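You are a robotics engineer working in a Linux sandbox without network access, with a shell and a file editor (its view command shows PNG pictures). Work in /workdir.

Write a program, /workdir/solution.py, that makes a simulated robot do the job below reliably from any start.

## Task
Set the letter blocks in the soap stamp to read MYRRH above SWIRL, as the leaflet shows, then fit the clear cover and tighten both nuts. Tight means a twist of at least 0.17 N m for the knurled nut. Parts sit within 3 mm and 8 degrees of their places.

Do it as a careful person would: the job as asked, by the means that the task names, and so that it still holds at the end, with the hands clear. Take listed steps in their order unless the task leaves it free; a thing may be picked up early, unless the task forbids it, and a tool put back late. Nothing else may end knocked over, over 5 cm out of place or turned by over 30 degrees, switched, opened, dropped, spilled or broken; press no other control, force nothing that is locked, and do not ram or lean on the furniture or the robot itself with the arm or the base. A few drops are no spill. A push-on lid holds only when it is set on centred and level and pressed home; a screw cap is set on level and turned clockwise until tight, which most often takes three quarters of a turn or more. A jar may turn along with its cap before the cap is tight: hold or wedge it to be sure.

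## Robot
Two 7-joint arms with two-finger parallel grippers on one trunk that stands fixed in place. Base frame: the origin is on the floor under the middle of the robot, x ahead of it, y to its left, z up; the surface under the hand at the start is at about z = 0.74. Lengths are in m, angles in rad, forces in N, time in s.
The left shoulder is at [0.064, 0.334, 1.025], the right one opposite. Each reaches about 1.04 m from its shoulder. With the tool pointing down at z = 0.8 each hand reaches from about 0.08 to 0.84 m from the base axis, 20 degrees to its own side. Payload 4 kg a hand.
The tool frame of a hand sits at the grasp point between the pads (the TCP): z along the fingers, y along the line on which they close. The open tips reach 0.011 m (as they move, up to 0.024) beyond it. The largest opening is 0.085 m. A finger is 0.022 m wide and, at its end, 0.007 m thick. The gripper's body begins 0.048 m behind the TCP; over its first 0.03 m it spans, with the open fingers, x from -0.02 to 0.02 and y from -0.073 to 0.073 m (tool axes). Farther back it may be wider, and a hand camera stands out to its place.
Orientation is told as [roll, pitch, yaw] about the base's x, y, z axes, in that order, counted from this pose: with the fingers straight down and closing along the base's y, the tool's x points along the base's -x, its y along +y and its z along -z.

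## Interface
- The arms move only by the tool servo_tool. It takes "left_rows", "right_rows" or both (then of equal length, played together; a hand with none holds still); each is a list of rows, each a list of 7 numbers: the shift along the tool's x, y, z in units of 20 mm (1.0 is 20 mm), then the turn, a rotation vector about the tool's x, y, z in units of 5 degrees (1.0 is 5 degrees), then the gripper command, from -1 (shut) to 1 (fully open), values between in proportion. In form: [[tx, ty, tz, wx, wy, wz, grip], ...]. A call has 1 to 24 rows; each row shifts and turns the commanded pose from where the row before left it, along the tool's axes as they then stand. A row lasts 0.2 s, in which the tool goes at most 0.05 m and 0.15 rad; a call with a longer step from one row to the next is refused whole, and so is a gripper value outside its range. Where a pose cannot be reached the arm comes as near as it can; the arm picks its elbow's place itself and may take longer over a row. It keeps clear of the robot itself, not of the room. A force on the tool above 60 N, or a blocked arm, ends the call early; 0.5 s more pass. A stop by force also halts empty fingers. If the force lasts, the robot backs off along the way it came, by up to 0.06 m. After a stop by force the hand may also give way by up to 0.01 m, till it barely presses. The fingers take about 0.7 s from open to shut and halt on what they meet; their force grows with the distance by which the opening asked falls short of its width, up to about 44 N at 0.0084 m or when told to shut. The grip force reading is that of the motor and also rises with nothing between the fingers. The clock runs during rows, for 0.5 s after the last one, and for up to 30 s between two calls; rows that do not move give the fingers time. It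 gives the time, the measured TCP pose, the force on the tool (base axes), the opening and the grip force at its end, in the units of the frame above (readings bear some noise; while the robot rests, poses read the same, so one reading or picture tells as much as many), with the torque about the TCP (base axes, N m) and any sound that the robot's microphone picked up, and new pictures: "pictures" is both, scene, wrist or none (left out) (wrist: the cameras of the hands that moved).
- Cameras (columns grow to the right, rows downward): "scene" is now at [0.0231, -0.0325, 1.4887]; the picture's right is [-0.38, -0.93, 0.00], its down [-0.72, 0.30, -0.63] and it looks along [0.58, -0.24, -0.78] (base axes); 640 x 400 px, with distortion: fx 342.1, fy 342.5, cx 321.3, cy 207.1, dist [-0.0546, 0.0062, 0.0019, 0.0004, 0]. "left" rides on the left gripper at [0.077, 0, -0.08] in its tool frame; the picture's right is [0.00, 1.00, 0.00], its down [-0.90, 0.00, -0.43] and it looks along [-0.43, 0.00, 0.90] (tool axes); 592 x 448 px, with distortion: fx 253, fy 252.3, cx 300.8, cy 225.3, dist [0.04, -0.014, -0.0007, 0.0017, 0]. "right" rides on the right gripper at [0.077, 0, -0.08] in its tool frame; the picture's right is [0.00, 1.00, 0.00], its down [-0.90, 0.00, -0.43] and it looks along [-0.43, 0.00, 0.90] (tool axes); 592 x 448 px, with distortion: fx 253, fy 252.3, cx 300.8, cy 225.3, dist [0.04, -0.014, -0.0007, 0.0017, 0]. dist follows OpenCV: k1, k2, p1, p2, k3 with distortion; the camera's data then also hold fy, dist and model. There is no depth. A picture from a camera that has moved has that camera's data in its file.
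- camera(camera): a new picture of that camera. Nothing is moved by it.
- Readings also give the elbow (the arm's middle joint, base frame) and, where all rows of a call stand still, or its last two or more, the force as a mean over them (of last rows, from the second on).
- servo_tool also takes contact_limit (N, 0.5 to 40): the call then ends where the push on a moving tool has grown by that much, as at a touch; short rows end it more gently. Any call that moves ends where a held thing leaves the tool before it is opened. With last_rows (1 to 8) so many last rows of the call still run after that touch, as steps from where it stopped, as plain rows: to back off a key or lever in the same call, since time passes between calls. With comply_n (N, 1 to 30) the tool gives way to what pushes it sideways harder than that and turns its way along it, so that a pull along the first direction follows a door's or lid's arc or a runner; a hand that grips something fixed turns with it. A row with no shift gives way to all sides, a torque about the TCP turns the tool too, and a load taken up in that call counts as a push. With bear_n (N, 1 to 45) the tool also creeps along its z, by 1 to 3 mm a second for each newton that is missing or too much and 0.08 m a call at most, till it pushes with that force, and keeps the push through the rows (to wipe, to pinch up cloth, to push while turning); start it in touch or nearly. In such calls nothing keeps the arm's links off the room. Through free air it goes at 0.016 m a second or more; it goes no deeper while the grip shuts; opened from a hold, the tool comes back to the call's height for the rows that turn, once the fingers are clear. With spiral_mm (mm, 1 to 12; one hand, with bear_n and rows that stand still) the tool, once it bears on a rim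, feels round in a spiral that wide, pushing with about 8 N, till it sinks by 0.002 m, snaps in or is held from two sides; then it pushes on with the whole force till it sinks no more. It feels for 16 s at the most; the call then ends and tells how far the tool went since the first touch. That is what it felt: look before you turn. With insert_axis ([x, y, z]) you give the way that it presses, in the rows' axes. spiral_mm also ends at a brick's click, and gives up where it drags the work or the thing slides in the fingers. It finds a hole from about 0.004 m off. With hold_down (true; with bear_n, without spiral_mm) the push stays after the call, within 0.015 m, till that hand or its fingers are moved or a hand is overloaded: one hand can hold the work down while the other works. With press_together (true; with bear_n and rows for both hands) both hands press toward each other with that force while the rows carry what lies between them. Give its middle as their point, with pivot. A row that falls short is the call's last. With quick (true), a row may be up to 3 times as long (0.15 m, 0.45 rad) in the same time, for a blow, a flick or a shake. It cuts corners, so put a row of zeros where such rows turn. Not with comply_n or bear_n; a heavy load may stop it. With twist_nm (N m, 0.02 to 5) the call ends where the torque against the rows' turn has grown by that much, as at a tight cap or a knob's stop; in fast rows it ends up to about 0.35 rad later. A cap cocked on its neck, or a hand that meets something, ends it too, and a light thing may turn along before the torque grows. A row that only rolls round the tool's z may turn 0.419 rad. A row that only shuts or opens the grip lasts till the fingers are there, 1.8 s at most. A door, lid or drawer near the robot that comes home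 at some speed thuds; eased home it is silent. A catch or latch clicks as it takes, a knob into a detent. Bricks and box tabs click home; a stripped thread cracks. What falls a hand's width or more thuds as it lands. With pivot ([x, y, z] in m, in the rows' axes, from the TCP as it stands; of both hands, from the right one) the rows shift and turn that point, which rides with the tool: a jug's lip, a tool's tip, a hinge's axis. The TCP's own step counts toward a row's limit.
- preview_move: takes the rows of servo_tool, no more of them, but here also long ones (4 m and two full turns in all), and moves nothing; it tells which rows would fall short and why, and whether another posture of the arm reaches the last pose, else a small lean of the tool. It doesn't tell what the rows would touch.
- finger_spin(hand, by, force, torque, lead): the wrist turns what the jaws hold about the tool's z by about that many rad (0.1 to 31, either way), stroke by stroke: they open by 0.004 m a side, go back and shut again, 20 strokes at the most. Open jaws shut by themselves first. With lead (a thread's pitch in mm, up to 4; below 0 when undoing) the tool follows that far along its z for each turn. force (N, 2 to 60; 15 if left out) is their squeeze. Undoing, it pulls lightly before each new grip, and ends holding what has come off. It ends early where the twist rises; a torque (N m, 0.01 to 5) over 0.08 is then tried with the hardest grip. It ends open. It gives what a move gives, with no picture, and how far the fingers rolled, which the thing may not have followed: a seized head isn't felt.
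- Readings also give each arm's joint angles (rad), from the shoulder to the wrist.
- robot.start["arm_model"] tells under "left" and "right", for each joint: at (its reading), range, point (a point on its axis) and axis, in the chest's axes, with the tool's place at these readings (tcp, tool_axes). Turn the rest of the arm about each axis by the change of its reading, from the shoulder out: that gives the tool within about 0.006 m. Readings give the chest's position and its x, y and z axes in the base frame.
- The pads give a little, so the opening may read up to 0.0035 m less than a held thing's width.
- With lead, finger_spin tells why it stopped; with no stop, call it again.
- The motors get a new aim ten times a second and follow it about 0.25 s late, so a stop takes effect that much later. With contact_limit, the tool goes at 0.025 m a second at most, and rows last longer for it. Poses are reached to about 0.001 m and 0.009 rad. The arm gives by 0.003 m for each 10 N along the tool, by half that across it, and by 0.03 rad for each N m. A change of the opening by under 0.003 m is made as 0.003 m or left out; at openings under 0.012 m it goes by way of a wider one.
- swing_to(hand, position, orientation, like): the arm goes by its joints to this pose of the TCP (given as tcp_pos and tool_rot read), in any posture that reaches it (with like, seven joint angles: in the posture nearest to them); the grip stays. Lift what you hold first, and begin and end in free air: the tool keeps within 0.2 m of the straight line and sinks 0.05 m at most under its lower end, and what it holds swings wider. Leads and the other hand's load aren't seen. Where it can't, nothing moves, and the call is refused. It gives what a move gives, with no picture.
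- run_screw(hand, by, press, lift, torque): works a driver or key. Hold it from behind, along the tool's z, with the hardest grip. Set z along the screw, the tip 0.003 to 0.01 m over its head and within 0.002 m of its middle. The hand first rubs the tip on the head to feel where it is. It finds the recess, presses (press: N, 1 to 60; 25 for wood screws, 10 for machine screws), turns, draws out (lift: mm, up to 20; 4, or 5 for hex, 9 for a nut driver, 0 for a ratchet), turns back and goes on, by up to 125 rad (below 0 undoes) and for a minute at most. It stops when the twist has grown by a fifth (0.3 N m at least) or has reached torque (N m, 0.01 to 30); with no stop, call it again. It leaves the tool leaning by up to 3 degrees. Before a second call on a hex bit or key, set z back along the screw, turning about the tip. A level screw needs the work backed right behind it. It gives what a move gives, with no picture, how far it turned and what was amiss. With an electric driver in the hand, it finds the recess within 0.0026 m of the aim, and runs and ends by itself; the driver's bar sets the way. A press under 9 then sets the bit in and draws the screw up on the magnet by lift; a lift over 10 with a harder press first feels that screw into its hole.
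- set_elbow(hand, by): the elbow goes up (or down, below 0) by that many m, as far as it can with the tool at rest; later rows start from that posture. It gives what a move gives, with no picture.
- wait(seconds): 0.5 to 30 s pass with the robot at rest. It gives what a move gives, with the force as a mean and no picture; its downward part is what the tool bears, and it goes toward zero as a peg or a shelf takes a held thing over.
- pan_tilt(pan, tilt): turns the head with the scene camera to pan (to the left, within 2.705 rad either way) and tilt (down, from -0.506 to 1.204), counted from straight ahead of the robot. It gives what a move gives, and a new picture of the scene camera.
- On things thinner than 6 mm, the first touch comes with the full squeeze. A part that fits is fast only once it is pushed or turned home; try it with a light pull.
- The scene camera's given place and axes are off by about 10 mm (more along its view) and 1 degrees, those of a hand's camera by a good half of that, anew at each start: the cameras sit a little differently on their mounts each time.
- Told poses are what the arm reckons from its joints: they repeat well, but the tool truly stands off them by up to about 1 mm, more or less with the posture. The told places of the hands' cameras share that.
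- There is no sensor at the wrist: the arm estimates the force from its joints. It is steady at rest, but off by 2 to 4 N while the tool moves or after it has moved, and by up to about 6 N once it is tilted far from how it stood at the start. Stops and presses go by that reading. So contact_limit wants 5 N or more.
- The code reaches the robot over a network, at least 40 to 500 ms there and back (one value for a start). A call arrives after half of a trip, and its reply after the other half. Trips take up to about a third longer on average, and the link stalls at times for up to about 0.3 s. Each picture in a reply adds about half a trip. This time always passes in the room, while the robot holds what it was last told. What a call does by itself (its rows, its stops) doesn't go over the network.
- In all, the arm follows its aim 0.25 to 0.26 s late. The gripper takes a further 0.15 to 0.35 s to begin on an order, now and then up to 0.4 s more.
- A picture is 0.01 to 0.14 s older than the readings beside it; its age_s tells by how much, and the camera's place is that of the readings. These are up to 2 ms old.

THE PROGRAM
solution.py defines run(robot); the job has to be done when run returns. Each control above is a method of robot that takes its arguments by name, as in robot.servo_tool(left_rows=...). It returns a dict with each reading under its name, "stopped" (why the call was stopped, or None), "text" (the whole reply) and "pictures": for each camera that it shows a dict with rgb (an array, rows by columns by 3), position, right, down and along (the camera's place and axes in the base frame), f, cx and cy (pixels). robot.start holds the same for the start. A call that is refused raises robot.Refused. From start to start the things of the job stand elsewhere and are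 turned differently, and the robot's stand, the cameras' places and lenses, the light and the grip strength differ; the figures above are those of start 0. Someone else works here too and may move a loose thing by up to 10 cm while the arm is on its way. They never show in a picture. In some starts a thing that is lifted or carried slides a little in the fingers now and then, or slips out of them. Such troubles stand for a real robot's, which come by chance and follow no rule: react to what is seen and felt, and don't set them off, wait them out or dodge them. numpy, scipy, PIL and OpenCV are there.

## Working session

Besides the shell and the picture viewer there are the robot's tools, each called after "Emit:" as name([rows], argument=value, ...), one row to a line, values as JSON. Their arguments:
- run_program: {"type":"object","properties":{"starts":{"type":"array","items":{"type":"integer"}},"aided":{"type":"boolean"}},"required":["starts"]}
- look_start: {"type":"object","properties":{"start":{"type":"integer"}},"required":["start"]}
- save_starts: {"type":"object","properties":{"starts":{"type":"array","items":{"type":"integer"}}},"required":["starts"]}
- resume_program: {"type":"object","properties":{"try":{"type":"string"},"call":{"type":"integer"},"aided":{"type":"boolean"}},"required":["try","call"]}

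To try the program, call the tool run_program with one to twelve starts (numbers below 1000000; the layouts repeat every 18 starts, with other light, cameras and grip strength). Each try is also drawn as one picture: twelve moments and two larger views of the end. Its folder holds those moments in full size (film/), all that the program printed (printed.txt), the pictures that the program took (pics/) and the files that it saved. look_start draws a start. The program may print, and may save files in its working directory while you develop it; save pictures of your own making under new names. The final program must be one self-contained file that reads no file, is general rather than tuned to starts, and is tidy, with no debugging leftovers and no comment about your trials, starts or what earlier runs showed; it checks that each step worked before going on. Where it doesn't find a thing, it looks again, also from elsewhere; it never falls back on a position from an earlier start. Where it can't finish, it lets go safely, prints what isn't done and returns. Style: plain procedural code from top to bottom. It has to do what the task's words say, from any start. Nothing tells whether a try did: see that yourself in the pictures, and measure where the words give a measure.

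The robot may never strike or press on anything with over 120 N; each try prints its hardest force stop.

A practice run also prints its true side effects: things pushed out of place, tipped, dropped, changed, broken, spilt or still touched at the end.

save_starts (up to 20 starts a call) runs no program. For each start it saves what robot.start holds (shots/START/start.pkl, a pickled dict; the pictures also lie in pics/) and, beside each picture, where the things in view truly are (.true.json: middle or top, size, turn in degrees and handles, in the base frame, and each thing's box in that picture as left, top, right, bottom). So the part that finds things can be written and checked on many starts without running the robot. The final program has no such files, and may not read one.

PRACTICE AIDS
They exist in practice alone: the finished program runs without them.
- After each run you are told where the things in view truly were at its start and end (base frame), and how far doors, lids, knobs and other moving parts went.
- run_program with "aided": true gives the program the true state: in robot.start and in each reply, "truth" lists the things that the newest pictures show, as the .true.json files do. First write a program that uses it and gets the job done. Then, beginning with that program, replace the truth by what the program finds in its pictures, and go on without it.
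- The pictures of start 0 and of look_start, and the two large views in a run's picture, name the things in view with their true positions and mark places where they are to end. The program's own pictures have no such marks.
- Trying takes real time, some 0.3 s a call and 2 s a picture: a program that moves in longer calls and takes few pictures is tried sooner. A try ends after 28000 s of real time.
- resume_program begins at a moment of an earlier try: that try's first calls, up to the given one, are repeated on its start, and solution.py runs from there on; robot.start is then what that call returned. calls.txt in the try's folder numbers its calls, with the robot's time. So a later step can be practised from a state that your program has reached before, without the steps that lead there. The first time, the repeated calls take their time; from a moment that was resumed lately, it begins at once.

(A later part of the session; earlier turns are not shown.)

Emit:
run_program(starts=[300,301,302,303,304,305,306,307,308,309,310,311])

```text
start 300: the program ran to its end; ended at 1054 s after 286 calls; force stops 0; side effects: none; picture: runs/055_start300/film.png
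truly, at the start (base frame, m): stamp body middle [0.437, -0.246, 0.768], turned 141.0 degrees; letter m block middle [0.46, -0.078, 0.754], turned 164.0 degrees; letter y block middle [0.591, -0.595, 0.754], turned 87.0 degrees; letter r block middle [0.609, -0.167, 0.754], turned 164.0 degrees; letter r block middle [0.571, -0.637, 0.754], turned -77.0 degrees; letter h block middle [0.521, 0.076, 0.754], turned -120.0 degrees; letter s block middle [0.464, -0.543, 0.754], turned 67.0 degrees; letter w block middle [0.488, -0.348, 0.754], turned -166.0 degrees; letter i block middle [0.682, -0.173, 0.754], turned 156.0 degrees; letter r block middle [0.666, -0.463, 0.754], turned 66.0 degrees; letter l block middle [0.513, -0.093, 0.754], turned 15.0 degrees; stamp cover middle [0.64, -0.26, 0.755], turned 18.0 degrees; knurled nut middle [0.691, -0.116, 0.748], turned 64.0 degrees; knurled nut middle [0.713, -0.447, 0.748], turned -63.0 degrees; letter u block middle [0.56, -0.432, 0.759], turned -90.0 degrees; letter t block middle [0.56, -0.386, 0.759], turned -90.0 degrees
truly, at the end (base frame, m): stamp body middle [0.386, -0.217, 0.768], turned -90.0 degrees; letter m block middle [0.404, -0.184, 0.76], turned -90.0 degrees; letter y block middle [0.404, -0.2, 0.76], turned -90.0 degrees; letter r block middle [0.404, -0.217, 0.76], turned -90.0 degrees; letter r block middle [0.368, -0.234, 0.76], turned -90.0 degrees; letter h block middle [0.404, -0.249, 0.76], turned -90.0 degrees; letter s block middle [0.367, -0.184, 0.76], turned -90.0 degrees; letter w block middle [0.368, -0.2, 0.76], turned -90.0 degrees; letter i block middle [0.368, -0.217, 0.76], turned -90.0 degrees; letter r block middle [0.404, -0.233, 0.76], turned -90.0 degrees; letter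 l block middle [0.368, -0.25, 0.76], turned -90.0 degrees; stamp cover middle [0.385, -0.216, 0.79], turned 90.0 degrees; knurled nut middle [0.386, -0.159, 0.791], turned 63.0 degrees; knurled nut middle [0.386, -0.275, 0.791], turned 104.0 degrees; spacer ring middle [0.496, 0.22, 0.745], turned -90.0 degrees; letter u block middle [0.56, -0.432, 0.759], turned -90.0 degrees
Done: the stamp reads MYRRH above SWIRL, the cover is on and both nuts are tight.

start 301: the program ran to its end; ended at 1092 s after 325 calls; force stops 0; side effects: none; picture: runs/055_start301/film.png
truly, at the start (base frame, m): stamp body middle [0.435, -0.223, 0.768], turned -132.0 degrees; letter m block middle [0.747, -0.009, 0.754], turned -26.0 degrees; letter y block middle [0.461, -0.469, 0.754], turned 32.0 degrees; letter r block middle [0.494, -0.345, 0.754], turned 176.0 degrees; letter r block middle [0.721, -0.457, 0.754], turned -68.0 degrees; letter h block middle [0.791, -0.002, 0.754], turned -150.0 degrees; letter s block middle [0.635, -0.587, 0.754], turned -60.0 degrees; letter w block middle [0.494, -0.533, 0.754], turned -146.0 degrees; letter i block middle [0.537, -0.287, 0.754], turned 15.0 degrees; letter r block middle [0.496, -0.062, 0.754], turned -61.0 degrees; letter l block middle [0.708, -0.033, 0.754], turned -131.0 degrees; stamp cover middle [0.637, -0.244, 0.755], turned 47.0 degrees; knurled nut middle [0.421, -0.059, 0.748], turned 130.0 degrees; knurled nut middle [0.692, -0.37, 0.748], turned 115.0 degrees; letter u block middle [0.56, -0.432, 0.759], turned -90.0 degrees; letter t block middle [0.56, -0.386, 0.759], turned -90.0 degrees
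truly, at the end (base frame, m): stamp body middle [0.385, -0.219, 0.768], turned -90.0 degrees; letter m block middle [0.403, -0.186, 0.76], turned -90.0 degrees; letter y block middle [0.403, -0.203, 0.76], turned -90.0 degrees; letter r block middle [0.403, -0.219, 0.76], turned -90.0 degrees; letter r block middle [0.367, -0.236, 0.76], turned -90.0 degrees; letter h block middle [0.403, -0.252, 0.76], turned -90.0 degrees; letter s block middle [0.367, -0.186, 0.76], turned -90.0 degrees; letter w block middle [0.367, -0.203, 0.76], turned -90.0 degrees; letter i block middle [0.367, -0.219, 0.76], turned -90.0 degrees; letter r block middle [0.403, -0.235, 0.76], turned -90.0 degrees; letter l block middle [0.368, -0.252, 0.76], turned -90.0 degrees; stamp cover middle [0.385, -0.219, 0.79], turned 90.0 degrees; knurled nut middle [0.385, -0.161, 0.791], turned 138.0 degrees; knurled nut middle [0.385, -0.277, 0.791], turned -63.0 degrees; spacer ring middle [0.496, 0.22, 0.745], turned -90.0 degrees; letter u block middle [0.56, -0.432, 0.759], turned -90.0 degrees
Trying again to set Y in socket 2: the fingers did not close on the part as they should.
Done: the stamp reads MYRRH above SWIRL, the cover is on and both nuts are tight.

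start 302: the program ran to its end; ended at 1147 s after 332 calls; force stops 0; side effects: none; picture: runs/055_start302/film.png
truly, at the start (base frame, m): stamp body middle [0.486, -0.232, 0.768], turned 51.0 degrees; letter m block middle [0.511, -0.337, 0.754], turned -25.0 degrees; letter y block middle [0.548, -0.359, 0.754], turned -12.0 degrees; letter r block middle [0.535, -0.455, 0.754], turned 54.0 degrees; letter r block middle [0.788, -0.597, 0.754], turned 171.0 degrees; letter h block middle [0.72, -0.244, 0.754], turned -160.0 degrees; letter w block middle [0.739, -0.674, 0.754], turned 23.0 degrees; letter i block middle [0.674, -0.009, 0.754], turned -65.0 degrees; letter r block middle [0.509, -0.671, 0.754], turned -128.0 degrees; letter l block middle [0.719, -0.07, 0.754], turned 8.0 degrees; stamp cover middle [0.669, -0.353, 0.755], turned 144.0 degrees; knurled nut middle [0.784, -0.382, 0.748], turned 73.0 degrees; knurled nut middle [0.729, -0.542, 0.748], turned -152.0 degrees; letter n block middle [0.61, -0.168, 0.759], turned -90.0 degrees; spacer ring middle [0.541, 0.063, 0.745], turned -90.0 degrees; letter a block middle [0.666, -0.076, 0.759], turned -90.0 degrees
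truly, at the end (base frame, m): stamp body middle [0.386, -0.219, 0.768], turned 90.0 degrees; letter m block middle [0.404, -0.186, 0.76], turned -90.0 degrees; letter y block middle [0.404, -0.202, 0.76], turned -90.0 degrees; letter r block middle [0.404, -0.219, 0.76], turned -90.0 degrees; letter r block middle [0.368, -0.235, 0.76], turned -90.0 degrees; letter h block middle [0.404, -0.252, 0.76], turned -90.0 degrees; letter s block middle [0.368, -0.186, 0.76], turned -90.0 degrees; letter w block middle [0.368, -0.202, 0.76], turned -90.0 degrees; letter i block middle [0.368, -0.219, 0.76], turned -90.0 degrees; letter r block middle [0.404, -0.235, 0.76], turned -90.0 degrees; letter l block middle [0.368, -0.252, 0.76], turned -90.0 degrees; stamp cover middle [0.386, -0.218, 0.79], turned -90.0 degrees; knurled nut middle [0.386, -0.161, 0.791], turned 104.0 degrees; knurled nut middle [0.386, -0.277, 0.791], turned 17.0 degrees; letter t block middle [0.61, -0.486, 0.759], turned -90.0 degrees; dowelled rail middle [0.628, 0.27, 0.799], turned -90.0 degrees
Done: the stamp reads MYRRH above SWIRL, the cover is on and both nuts are tight.

start 303: the program ran to its end; ended at 1058 s after 286 calls; force stops 0; side effects: none; picture: runs/055_start303/film.png
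truly, at the start (base frame, m): stamp body middle [0.542, -0.356, 0.768], turned -90.0 degrees; letter m block middle [0.669, -0.123, 0.754], turned 48.0 degrees; letter y block middle [0.711, -0.476, 0.754], turned 41.0 degrees; letter r block middle [0.68, -0.523, 0.754], turned 160.0 degrees; letter r block middle [0.387, -0.523, 0.754], turned 113.0 degrees; letter h block middle [0.724, -0.257, 0.754], turned -167.0 degrees; letter s block middle [0.592, -0.716, 0.754], turned 133.0 degrees; letter w block middle [0.447, -0.271, 0.754], turned -153.0 degrees; letter i block middle [0.406, -0.252, 0.754], turned -141.0 degrees; letter r block middle [0.409, -0.307, 0.754], turned -176.0 degrees; letter l block middle [0.505, -0.204, 0.754], turned -22.0 degrees; stamp cover middle [0.65, -0.325, 0.755], turned -85.0 degrees; knurled nut middle [0.432, -0.177, 0.748], turned 157.0 degrees; knurled nut middle [0.432, -0.541, 0.748], turned -165.0 degrees; letter u block middle [0.56, -0.532, 0.759], turned -90.0 degrees; letter n block middle [0.56, -0.168, 0.759], turned -90.0 degrees
truly, at the end (base frame, m): stamp body middle [0.385, -0.22, 0.768], turned -90.0 degrees; letter m block middle [0.404, -0.187, 0.76], turned -90.0 degrees; letter y block middle [0.404, -0.204, 0.76], turned -90.0 degrees; letter r block middle [0.404, -0.236, 0.76], turned -90.0 degrees; letter r block middle [0.367, -0.237, 0.76], turned -90.0 degrees; letter h block middle [0.403, -0.253, 0.76], turned -91.0 degrees; letter s block middle [0.368, -0.187, 0.76], turned -90.0 degrees; letter w block middle [0.368, -0.204, 0.76], turned -90.0 degrees; letter i block middle [0.367, -0.22, 0.76], turned -90.0 degrees; letter r block middle [0.404, -0.22, 0.76], turned -90.0 degrees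; letter l block middle [0.367, -0.253, 0.76], turned -91.0 degrees; stamp cover middle [0.386, -0.22, 0.79], turned -90.0 degrees; knurled nut middle [0.386, -0.162, 0.791], turned 127.0 degrees; knurled nut middle [0.385, -0.278, 0.791], turned -42.0 degrees; letter t block middle [0.56, -0.486, 0.759], turned -90.0 degrees; dowelled rail middle [0.578, 0.27, 0.799], turned -90.0 degrees
Done: the stamp reads MYRRH above SWIRL, the cover is on and both nuts are tight.

start 304: the program ran to its end; ended at 1111 s after 310 calls; force stops 0; side effects: none; picture: runs/055_start304/film.png
truly, at the start (base frame, m): stamp body middle [0.579, -0.259, 0.768], turned -97.0 degrees; letter m block middle [0.551, -0.098, 0.754], turned 48.0 degrees; letter y block middle [0.558, -0.477, 0.754], turned 76.0 degrees; letter r block middle [0.635, -0.613, 0.754], turned 110.0 degrees; letter r block middle [0.477, -0.304, 0.754], turned -29.0 degrees; letter h block middle [0.721, -0.014, 0.754], turned 82.0 degrees; letter s block middle [0.487, -0.486, 0.754], turned 84.0 degrees; letter w block middle [0.425, -0.351, 0.754], turned -106.0 degrees; letter i block middle [0.751, -0.457, 0.754], turned 85.0 degrees; letter r block middle [0.497, -0.233, 0.754], turned 162.0 degrees; letter l block middle [0.738, -0.053, 0.754], turned -167.0 degrees; stamp cover middle [0.714, -0.26, 0.755], turned -94.0 degrees; knurled nut middle [0.739, -0.121, 0.748], turned -96.0 degrees; knurled nut middle [0.685, -0.606, 0.748], turned -66.0 degrees; letter u block middle [0.61, -0.432, 0.759], turned -90.0 degrees; letter holder middle [0.638, -0.455, 0.748], turned -90.0 degrees
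truly, at the end (base frame, m): stamp body middle [0.385, -0.22, 0.768], turned -90.0 degrees; letter m block middle [0.403, -0.187, 0.76], turned -90.0 degrees; letter y block middle [0.403, -0.203, 0.76], turned -90.0 degrees; letter r block middle [0.367, -0.236, 0.76], turned -90.0 degrees; letter r block middle [0.403, -0.236, 0.76], turned -90.0 degrees; letter h block middle [0.403, -0.253, 0.76], turned -90.0 degrees; letter s block middle [0.367, -0.187, 0.76], turned -90.0 degrees; letter w block middle [0.367, -0.203, 0.76], turned -90.0 degrees; letter i block middle [0.367, -0.22, 0.76], turned -90.0 degrees; letter r block middle [0.403, -0.22, 0.76], turned -90.0 degrees; letter l block middle [0.367, -0.253, 0.76], turned -90.0 degrees; stamp cover middle [0.385, -0.22, 0.79], turned -90.0 degrees; knurled nut middle [0.385, -0.162, 0.791], turned -97.0 degrees; knurled nut middle [0.385, -0.278, 0.791], turned 111.0 degrees; spacer ring middle [0.546, 0.22, 0.745], turned -90.0 degrees; spacer ring middle [0.541, 0.163, 0.745], turned -90.0 degrees
Done: the stamp reads MYRRH above SWIRL, the cover is on and both nuts are tight.

start 305: the program ran to its end; ended at 1038 s after 293 calls; force stops 0; side effects: none; picture: runs/055_start305/film.png
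truly, at the start (base frame, m): stamp body middle [0.549, -0.294, 0.768], turned -99.0 degrees; letter m block middle [0.474, -0.075, 0.754], turned -93.0 degrees; letter y block middle [0.728, -0.659, 0.754], turned -99.0 degrees; letter r block middle [0.423, -0.316, 0.754], turned 114.0 degrees; letter r block middle [0.461, -0.641, 0.754], turned 8.0 degrees; letter h block middle [0.448, -0.235, 0.754], turned 157.0 degrees; letter s block middle [0.368, -0.459, 0.754], turned 6.0 degrees; letter w block middle [0.471, -0.346, 0.754], turned -80.0 degrees; letter i block middle [0.727, -0.418, 0.754], turned -175.0 degrees; letter r block middle [0.414, -0.176, 0.754], turned 22.0 degrees; letter l block middle [0.436, 0.023, 0.754], turned 92.0 degrees; stamp cover middle [0.69, -0.3, 0.755], turned -112.0 degrees; knurled nut middle [0.357, -0.139, 0.748], turned 80.0 degrees; knurled nut middle [0.466, -0.439, 0.748], turned -171.0 degrees; letter n block middle [0.56, -0.118, 0.759], turned -90.0 degrees; letter o block middle [0.56, -0.164, 0.759], turned -90.0 degrees
truly, at the end (base frame, m): stamp body middle [0.385, -0.22, 0.768], turned -89.0 degrees; letter m block middle [0.403, -0.187, 0.76], turned -89.0 degrees; letter y block middle [0.403, -0.203, 0.76], turned -89.0 degrees; letter r block middle [0.403, -0.22, 0.76], turned -89.0 degrees; letter r block middle [0.368, -0.237, 0.76], turned -89.0 degrees; letter h block middle [0.404, -0.253, 0.76], turned -89.0 degrees; letter s block middle [0.367, -0.187, 0.76], turned -89.0 degrees; letter w block middle [0.367, -0.203, 0.76], turned -89.0 degrees; letter i block middle [0.368, -0.22, 0.76], turned -89.0 degrees; letter r block middle [0.403, -0.236, 0.76], turned -89.0 degrees; letter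 l block middle [0.368, -0.253, 0.76], turned -89.0 degrees; stamp cover middle [0.385, -0.219, 0.79], turned -89.0 degrees; knurled nut middle [0.385, -0.162, 0.791], turned 16.0 degrees; knurled nut middle [0.386, -0.278, 0.791], turned 9.0 degrees; letter t block middle [0.56, -0.436, 0.759], turned -90.0 degrees; letter u block middle [0.56, -0.482, 0.759], turned -90.0 degrees
Done: the stamp reads MYRRH above SWIRL, the cover is on and both nuts are tight.

start 306: the program ran to its end; ended at 1117 s after 326 calls; force stops 0; side effects: none; picture: runs/055_start306/film.png
truly, at the start (base frame, m): stamp body middle [0.488, -0.262, 0.768], turned -21.0 degrees; letter m block middle [0.68, -0.195, 0.754], turned 168.0 degrees; letter y block middle [0.734, -0.374, 0.754], turned 18.0 degrees; letter r block middle [0.744, -0.456, 0.754], turned 25.0 degrees; letter r block middle [0.701, -0.648, 0.754], turned 122.0 degrees; letter h block middle [0.417, -0.171, 0.754], turned -96.0 degrees; letter s block middle [0.355, -0.43, 0.754], turned -54.0 degrees; letter w block middle [0.708, -0.564, 0.754], turned 44.0 degrees; letter i block middle [0.688, -0.151, 0.754], turned -100.0 degrees; letter r block middle [0.485, -0.545, 0.754], turned -85.0 degrees; letter l block middle [0.722, -0.199, 0.754], turned -143.0 degrees; stamp cover middle [0.618, -0.302, 0.755], turned -91.0 degrees; knurled nut middle [0.737, -0.125, 0.748], turned 18.0 degrees; knurled nut middle [0.476, -0.355, 0.748], turned -34.0 degrees; letter n block middle [0.56, -0.118, 0.759], turned -90.0 degrees; letter o block middle [0.56, -0.164, 0.759], turned -90.0 degrees
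truly, at the end (base frame, m): stamp body middle [0.386, -0.219, 0.768], turned 90.0 degrees; letter m block middle [0.404, -0.186, 0.76], turned -90.0 degrees; letter y block middle [0.404, -0.202, 0.76], turned -90.0 degrees; letter r block middle [0.404, -0.235, 0.76], turned -90.0 degrees; letter r block middle [0.368, -0.235, 0.76], turned -90.0 degrees; letter h block middle [0.404, -0.251, 0.76], turned -90.0 degrees; letter s block middle [0.368, -0.185, 0.76], turned -90.0 degrees; letter w block middle [0.368, -0.202, 0.76], turned -90.0 degrees; letter i block middle [0.368, -0.218, 0.76], turned -90.0 degrees; letter r block middle [0.404, -0.218, 0.76], turned -90.0 degrees; letter l block middle [0.368, -0.251, 0.76], turned -90.0 degrees; stamp cover middle [0.387, -0.218, 0.79], turned 90.0 degrees; knurled nut middle [0.386, -0.277, 0.791], turned 75.0 degrees; knurled nut middle [0.386, -0.161, 0.791], turned -36.0 degrees; letter t block middle [0.56, -0.436, 0.759], turned -90.0 degrees; letter u block middle [0.56, -0.482, 0.759], turned -90.0 degrees
Done: the stamp reads MYRRH above SWIRL, the cover is on and both nuts are tight.

start 307: the program ran to its end; ended at 1320 s after 393 calls; force stops 0; side effects: none; picture: runs/055_start307/film.png
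truly, at the start (base frame, m): stamp body middle [0.468, -0.24, 0.768], turned 95.0 degrees; letter m block middle [0.56, -0.121, 0.754], turned 136.0 degrees; letter y block middle [0.685, -0.684, 0.754], turned 77.0 degrees; letter r block middle [0.719, -0.559, 0.754], turned -5.0 degrees; letter r block middle [0.601, -0.336, 0.754], turned -168.0 degrees; letter h block middle [0.73, -0.046, 0.754], turned 128.0 degrees; letter s block middle [0.822, -0.54, 0.754], turned 93.0 degrees; letter w block middle [0.533, -0.379, 0.754], turned 51.0 degrees; letter i block middle [0.759, -0.182, 0.754], turned -97.0 degrees; letter r block middle [0.534, -0.561, 0.754], turned -149.0 degrees; letter l block middle [0.758, -0.117, 0.754], turned 105.0 degrees; stamp cover middle [0.705, -0.277, 0.755], turned -1.0 degrees; knurled nut middle [0.731, -0.402, 0.748], turned -133.0 degrees; knurled nut middle [0.513, -0.61, 0.748], turned -62.0 degrees; fresh bar of swirled soap middle [0.07, -0.696, 0.966], turned 180.0 degrees; letter n block middle [0.61, -0.118, 0.759], turned -90.0 degrees
truly, at the end (base frame, m): stamp body middle [0.385, -0.22, 0.768], turned 90.0 degrees; letter m block middle [0.404, -0.187, 0.76], turned -90.0 degrees; letter y block middle [0.404, -0.204, 0.76], turned -90.0 degrees; letter r block middle [0.368, -0.237, 0.76], turned -90.0 degrees; letter r block middle [0.404, -0.22, 0.76], turned -90.0 degrees; letter h block middle [0.404, -0.253, 0.76], turned -90.0 degrees; letter s block middle [0.368, -0.187, 0.76], turned -90.0 degrees; letter w block middle [0.368, -0.203, 0.76], turned -90.0 degrees; letter i block middle [0.367, -0.22, 0.76], turned -90.0 degrees; letter r block middle [0.404, -0.237, 0.76], turned -90.0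 degrees; letter l block middle [0.368, -0.253, 0.76], turned -90.0 degrees; stamp cover middle [0.386, -0.219, 0.79], turned -90.0 degrees; knurled nut middle [0.385, -0.162, 0.791], turned -173.0 degrees; knurled nut middle [0.385, -0.278, 0.791], turned 108.0 degrees; spacer ring middle [0.546, 0.17, 0.745], turned -90.0 degrees; letter t block middle [0.611, -0.436, 0.759], turned -90.0 degrees
Trying again to set Y in socket 2: the part slipped out of the fingers.
Done: the stamp reads MYRRH above SWIRL, the cover is on and both nuts are tight.

start 308: the program ran to its end; ended at 1148 s after 357 calls; force stops 0; side effects: none; picture: runs/055_start308/film.png
truly, at the start (base frame, m): stamp body middle [0.408, -0.416, 0.768], turned 101.0 degrees; letter m block middle [0.507, -0.272, 0.754], turned 74.0 degrees; letter y block middle [0.54, -0.456, 0.754], turned 168.0 degrees; letter r block middle [0.717, -0.46, 0.754], turned -17.0 degrees; letter r block middle [0.512, -0.593, 0.754], turned 25.0 degrees; letter h block middle [0.708, -0.172, 0.754], turned -88.0 degrees; letter s block middle [0.5, -0.461, 0.754], turned 107.0 degrees; letter w block middle [0.776, -0.658, 0.754], turned 142.0 degrees; letter i block middle [0.718, -0.416, 0.754], turned -19.0 degrees; letter r block middle [0.438, -0.255, 0.754], turned 39.0 degrees; letter l block middle [0.541, -0.374, 0.754], turned -9.0 degrees; stamp cover middle [0.633, -0.381, 0.755], turned 91.0 degrees; knurled nut middle [0.492, -0.333, 0.748], turned 4.0 degrees; knurled nut middle [0.407, -0.65, 0.748], turned -88.0 degrees; spacer ring middle [0.491, 0.013, 0.745], turned -90.0 degrees; spacer ring middle [0.496, 0.07, 0.745], turned -90.0 degrees
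truly, at the end (base frame, m): stamp body middle [0.386, -0.22, 0.768], turned 90.0 degrees; letter m block middle [0.404, -0.187, 0.76], turned -90.0 degrees; letter y block middle [0.404, -0.204, 0.76], turned -90.0 degrees; letter r block middle [0.368, -0.236, 0.76], turned -90.0 degrees; letter r block middle [0.404, -0.237, 0.76], turned -91.0 degrees; letter h block middle [0.404, -0.253, 0.76], turned -90.0 degrees; letter s block middle [0.368, -0.187, 0.76], turned -90.0 degrees; letter w block middle [0.368, -0.204, 0.76], turned -90.0 degrees; letter i block middle [0.368, -0.22, 0.76], turned -90.0 degrees; letter r block middle [0.404, -0.22, 0.76], turned -90.0 degrees; letter l block middle [0.368, -0.253, 0.76], turned -90.0 degrees; stamp cover middle [0.386, -0.22, 0.79], turned 90.0 degrees; knurled nut middle [0.387, -0.162, 0.791], turned -1.0 degrees; knurled nut middle [0.386, -0.278, 0.791], turned 88.0 degrees; dish slat middle [0.508, 0.42, 0.744], turned -88.0 degrees; letter t block middle [0.56, -0.536, 0.759], turned -90.0 degrees
Trying again to set L in socket 10: the part slipped out of the fingers.
Done: the stamp reads MYRRH above SWIRL, the cover is on and both nuts are tight.

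start 309: the program ran to its end; ended at 1200 s after 376 calls; force stops 0; side effects: none; picture: runs/055_start309/film.png
truly, at the start (base frame, m): stamp body middle [0.478, -0.341, 0.768], turned 89.0 degrees; letter m block middle [0.711, -0.241, 0.754], turned 90.0 degrees; letter y block middle [0.677, -0.639, 0.754], turned 177.0 degrees; letter r block middle [0.45, -0.615, 0.754], turned 135.0 degrees; letter r block middle [0.711, -0.487, 0.754], turned 169.0 degrees; letter h block middle [0.467, -0.233, 0.754], turned 122.0 degrees; letter s block middle [0.736, -0.632, 0.754], turned 83.0 degrees; letter w block middle [0.427, -0.449, 0.754], turned 57.0 degrees; letter i block middle [0.698, -0.087, 0.754], turned 127.0 degrees; letter r block middle [0.386, -0.454, 0.754], turned -163.0 degrees; letter l block middle [0.372, -0.146, 0.754], turned 140.0 degrees; stamp cover middle [0.646, -0.36, 0.755], turned -88.0 degrees; knurled nut middle [0.408, -0.091, 0.748], turned 178.0 degrees; knurled nut middle [0.796, -0.586, 0.748], turned -83.0 degrees; letter t block middle [0.56, -0.486, 0.759], turned -90.0 degrees; letter u block middle [0.56, -0.532, 0.759], turned -90.0 degrees
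truly, at the end (base frame, m): stamp body middle [0.386, -0.22, 0.768], turned 90.0 degrees; letter m block middle [0.404, -0.187, 0.76], turned -90.0 degrees; letter y block middle [0.404, -0.203, 0.76], turned -90.0 degrees; letter r block middle [0.404, -0.236, 0.76], turned -90.0 degrees; letter r block middle [0.368, -0.236, 0.76], turned -90.0 degrees; letter h block middle [0.404, -0.252, 0.76], turned -90.0 degrees; letter s block middle [0.368, -0.187, 0.76], turned -90.0 degrees; letter w block middle [0.368, -0.203, 0.76], turned -90.0 degrees; letter i block middle [0.368, -0.22, 0.76], turned -90.0 degrees; letter r block middle [0.404, -0.22, 0.76], turned -90.0 degrees; letter l block middle [0.368, -0.253, 0.76], turned -90.0 degrees; stamp cover middle [0.386, -0.219, 0.79], turned -90.0 degrees; knurled nut middle [0.386, -0.162, 0.791], turned -158.0 degrees; knurled nut middle [0.386, -0.278, 0.791], turned 127.0 degrees; letter t block middle [0.56, -0.486, 0.759], turned -90.0 degrees; dowelled rail middle [0.578, 0.27, 0.799], turned -90.0 degrees
Trying again to set H in socket 5: the part slipped out of the fingers.
Trying again to set L in socket 10: the part slipped out of the fingers.
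Done: the stamp reads MYRRH above SWIRL, the cover is on and both nuts are tight.

start 310: the program ran to its end; ended at 1164 s after 344 calls; force stops 0; side effects: none; picture: runs/055_start310/film.png
truly, at the start (base frame, m): stamp body middle [0.538, -0.408, 0.768], turned -90.0 degrees; letter m block middle [0.421, -0.211, 0.754], turned -12.0 degrees; letter y block middle [0.456, -0.539, 0.754], turned -124.0 degrees; letter r block middle [0.405, -0.727, 0.754], turned -15.0 degrees; letter r block middle [0.454, -0.432, 0.754], turned -84.0 degrees; letter h block middle [0.697, -0.243, 0.754], turned -39.0 degrees; letter s block middle [0.532, -0.719, 0.749], turned -57.0 degrees; letter w block middle [0.672, -0.638, 0.754], turned -43.0 degrees; letter i block middle [0.471, -0.111, 0.754], turned -46.0 degrees; letter r block middle [0.724, -0.668, 0.754], turned -72.0 degrees; letter l block middle [0.431, -0.322, 0.754], turned -95.0 degrees; stamp cover middle [0.646, -0.403, 0.755], turned -92.0 degrees; knurled nut middle [0.634, -0.054, 0.748], turned -70.0 degrees; knurled nut middle [0.689, -0.709, 0.748], turned -101.0 degrees; letter u block middle [0.548, -0.578, 0.759], turned -93.0 degrees; letter t block middle [0.551, -0.532, 0.759], turned -93.0 degrees
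truly, at the end (base frame, m): stamp body middle [0.384, -0.221, 0.768], turned -90.0 degrees; letter m block middle [0.402, -0.188, 0.76], turned -90.0 degrees; letter y block middle [0.402, -0.204, 0.76], turned -90.0 degrees; letter r block middle [0.367, -0.238, 0.76], turned -90.0 degrees; letter r block middle [0.402, -0.221, 0.76], turned -90.0 degrees; letter h block middle [0.403, -0.254, 0.76], turned -90.0 degrees; letter s block middle [0.366, -0.189, 0.76], turned -90.0 degrees; letter w block middle [0.366, -0.205, 0.76], turned -90.0 degrees; letter i block middle [0.366, -0.221, 0.76], turned -90.0 degrees; letter r block middle [0.403, -0.238, 0.76], turned -90.0 degrees; letter l block middle [0.367, -0.254, 0.76], turned -90.0 degrees; stamp cover middle [0.385, -0.22, 0.79], turned -90.0 degrees; knurled nut middle [0.384, -0.163, 0.791], turned -73.0 degrees; knurled nut middle [0.385, -0.279, 0.791], turned 166.0 degrees; dish slat middle [0.508, 0.42, 0.744], turned -88.0 degrees; letter t block middle [0.551, -0.532, 0.759], turned -93.0 degrees
Done: the stamp reads MYRRH above SWIRL, the cover is on and both nuts are tight.

start 311: the program ran to its end; ended at 296 s after 136 calls; force stops 0; side effects: none; picture: runs/055_start311/film.png
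truly, at the start (base frame, m): stamp body middle [0.617, -0.432, 0.768], turned -21.0 degrees; letter m block middle [0.5, -0.124, 0.754], turned 118.0 degrees; letter y block middle [0.478, -0.671, 0.754], turned 57.0 degrees; letter r block middle [0.782, -0.546, 0.754], turned -7.0 degrees; letter r block middle [0.751, -0.375, 0.754], turned -14.0 degrees; letter h block middle [0.726, -0.268, 0.754], turned -163.0 degrees; letter s block middle [0.565, -0.749, 0.754], turned 135.0 degrees; letter w block middle [0.703, -0.755, 0.754], turned 6.0 degrees; letter i block middle [0.768, -0.284, 0.754], turned 131.0 degrees; letter r block middle [0.445, -0.362, 0.754], turned -34.0 degrees; letter l block middle [0.609, -0.041, 0.754], turned 79.0 degrees; stamp cover middle [0.426, -0.221, 0.755], turned -25.0 degrees; knurled nut middle [0.555, -0.035, 0.748], turned -35.0 degrees; knurled nut middle [0.451, -0.552, 0.748], turned -102.0 degrees; spacer ring middle [0.541, 0.013, 0.745], turned -90.0 degrees; spacer ring middle [0.546, 0.07, 0.745], turned -90.0 degrees
truly, at the end (base frame, m): stamp body middle [0.617, -0.432, 0.768], turned -21.0 degrees; letter m block middle [0.5, -0.124, 0.754], turned 118.0 degrees; letter y block middle [0.478, -0.671, 0.754], turned 57.0 degrees; letter r block middle [0.782, -0.546, 0.754], turned -7.0 degrees; letter r block middle [0.751, -0.375, 0.754], turned -14.0 degrees; letter h block middle [0.726, -0.268, 0.754], turned -163.0 degrees; letter s block middle [0.565, -0.749, 0.754], turned 135.0 degrees; letter i block middle [0.768, -0.284, 0.754], turned 131.0 degrees; letter r block middle [0.445, -0.362, 0.754], turned -34.0 degrees; letter l block middle [0.609, -0.041, 0.754], turned 79.0 degrees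; stamp cover middle [0.426, -0.221, 0.755], turned -25.0 degrees; knurled nut middle [0.555, -0.035, 0.748], turned -35.0 degrees; knurled nut middle [0.451, -0.552, 0.748], turned -102.0 degrees; dish slat middle [0.558, 0.42, 0.744], turned -88.0 degrees; dowelled rail middle [0.628, 0.22, 0.799], turned -90.0 degrees; letter t block middle [0.61, -0.536, 0.759], turned -90.0 degrees
Trying again to set M in socket 1: the fingers did not close on the part as they should.
Trying again to set M in socket 1: the fingers did not close on the part as they should.
Trying again to set M in socket 1: the fingers did not close on the part as they should.
Trying again to set M in socket 1: the fingers did not close on the part as they should.
Trying again to set M in socket 1: the fingers did not close on the part as they should.
Trying again to set M in socket 1: the fingers did not close on the part as they should.
Trying again to set M in socket 1: the fingers did not close on the part as they should.
Trying again to set M in socket 1: the fingers did not close on the part as they should.
Not done, as it could not set M in socket 1. Still to do: set M in socket 1, and the steps after it.
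```

```bash
cd /workdir; ls runs/055_start311 runs/055_start311/pics | head -80; cat runs/055_start311/printed.txt; head -60 runs/055_start311/calls.txt
```

```text
runs/055_start311:
calls.txt
film
film.png
pics
printed.txt
solution.py

runs/055_start311/pics:
000_left.json
000_left.png
000_right.json
000_right.png
000_scene.json
000_scene.png
005_right.json
005_right.png
007_right.json
007_right.png
010_right.json
010_right.png
012_right.json
012_right.png
015_right.json
015_right.png
017_right.json
017_right.png
020_right.json
020_right.png
022_right.json
022_right.png
025_right.json
025_right.png
028_right.json
028_right.png
031_right.json
031_right.png
033_right.json
033_right.png
036_right.json
036_right.png
039_right.json
039_right.png
043_right.json
043_right.png
053_right.json
053_right.png
055_right.json
055_right.png
058_right.json
058_right.png
062_right.json
062_right.png
071_right.json
071_right.png
073_right.json
073_right.png
075_right.json
075_right.png
079_right.json
079_right.png
088_right.json
088_right.png
090_right.json
090_right.png
092_right.json
092_right.png
096_right.json
096_right.png
104_right.json
104_right.png
106_right.json
106_right.png
108_right.json
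108_right.png
112_right.json
112_right.png
120_right.json
120_right.png
122_right.json
Trying again to set M in socket 1: the fingers did not close on the part as they should.
Trying again to set M in socket 1: the fingers did not close on the part as they should.
Trying again to set M in socket 1: the fingers did not close on the part as they should.
Trying again to set M in socket 1: the fingers did not close on the part as they should.
Trying again to set M in socket 1: the fingers did not close on the part as they should.
Trying again to set M in socket 1: the fingers did not close on the part as they should.
Trying again to set M in socket 1: the fingers did not close on the part as they should.
Trying again to set M in socket 1: the fingers did not close on the part as they should.
Not done, as it could not set M in socket 1. Still to do: set M in socket 1, and the steps after it.
1 7.2 s swing_to
2 13.7 s swing_to
3 13.9 s camera
4 16.6 s swing_to
5 16.8 s camera
6 20.0 s swing_to
7 20.2 s camera
8 22.6 s swing_to
9 22.8 s camera
10 25.3 s swing_to
11 25.6 s camera
12 28.0 s swing_to
13 28.2 s camera
14 30.4 s swing_to
15 30.6 s camera
16 33.1 s swing_to
17 33.3 s camera
18 35.6 s swing_to
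19 35.8 s camera
20 41.7 s swing_to
21 41.9 s camera
22 47.6 s swing_to
23 47.9 s camera
24 51.3 s swing_to
25 51.5 s camera
26 58.9 s swing_to
27 59.0 s camera
28 69.8 s swing_to
29 70.0 s camera
30 83.8 s servo_tool
31 87.1 s swing_to
32 87.3 s camera
33 89.7 s servo_tool
34 91.7 s servo_tool
35 93.4 s servo_tool
36 94.9 s servo_tool
37 96.4 s servo_tool
38 101.9 s swing_to
39 102.2 s camera
40 105.7 s swing_to
41 105.9 s camera
42 108.5 s swing_to
43 108.7 s camera
44 109.9 s servo_tool
45 115.4 s swing_to
46 115.7 s camera
47 118.3 s servo_tool
48 120.3 s servo_tool
49 121.6 s servo_tool
50 123.2 s servo_tool
51 124.7 s servo_tool
52 130.2 s swing_to
53 130.4 s camera
54 134.2 s swing_to
55 134.5 s camera
56 136.6 s swing_to
57 136.8 s camera
58 138.0 s servo_tool
59 143.4 s swing_to
60 143.6 s camera
```

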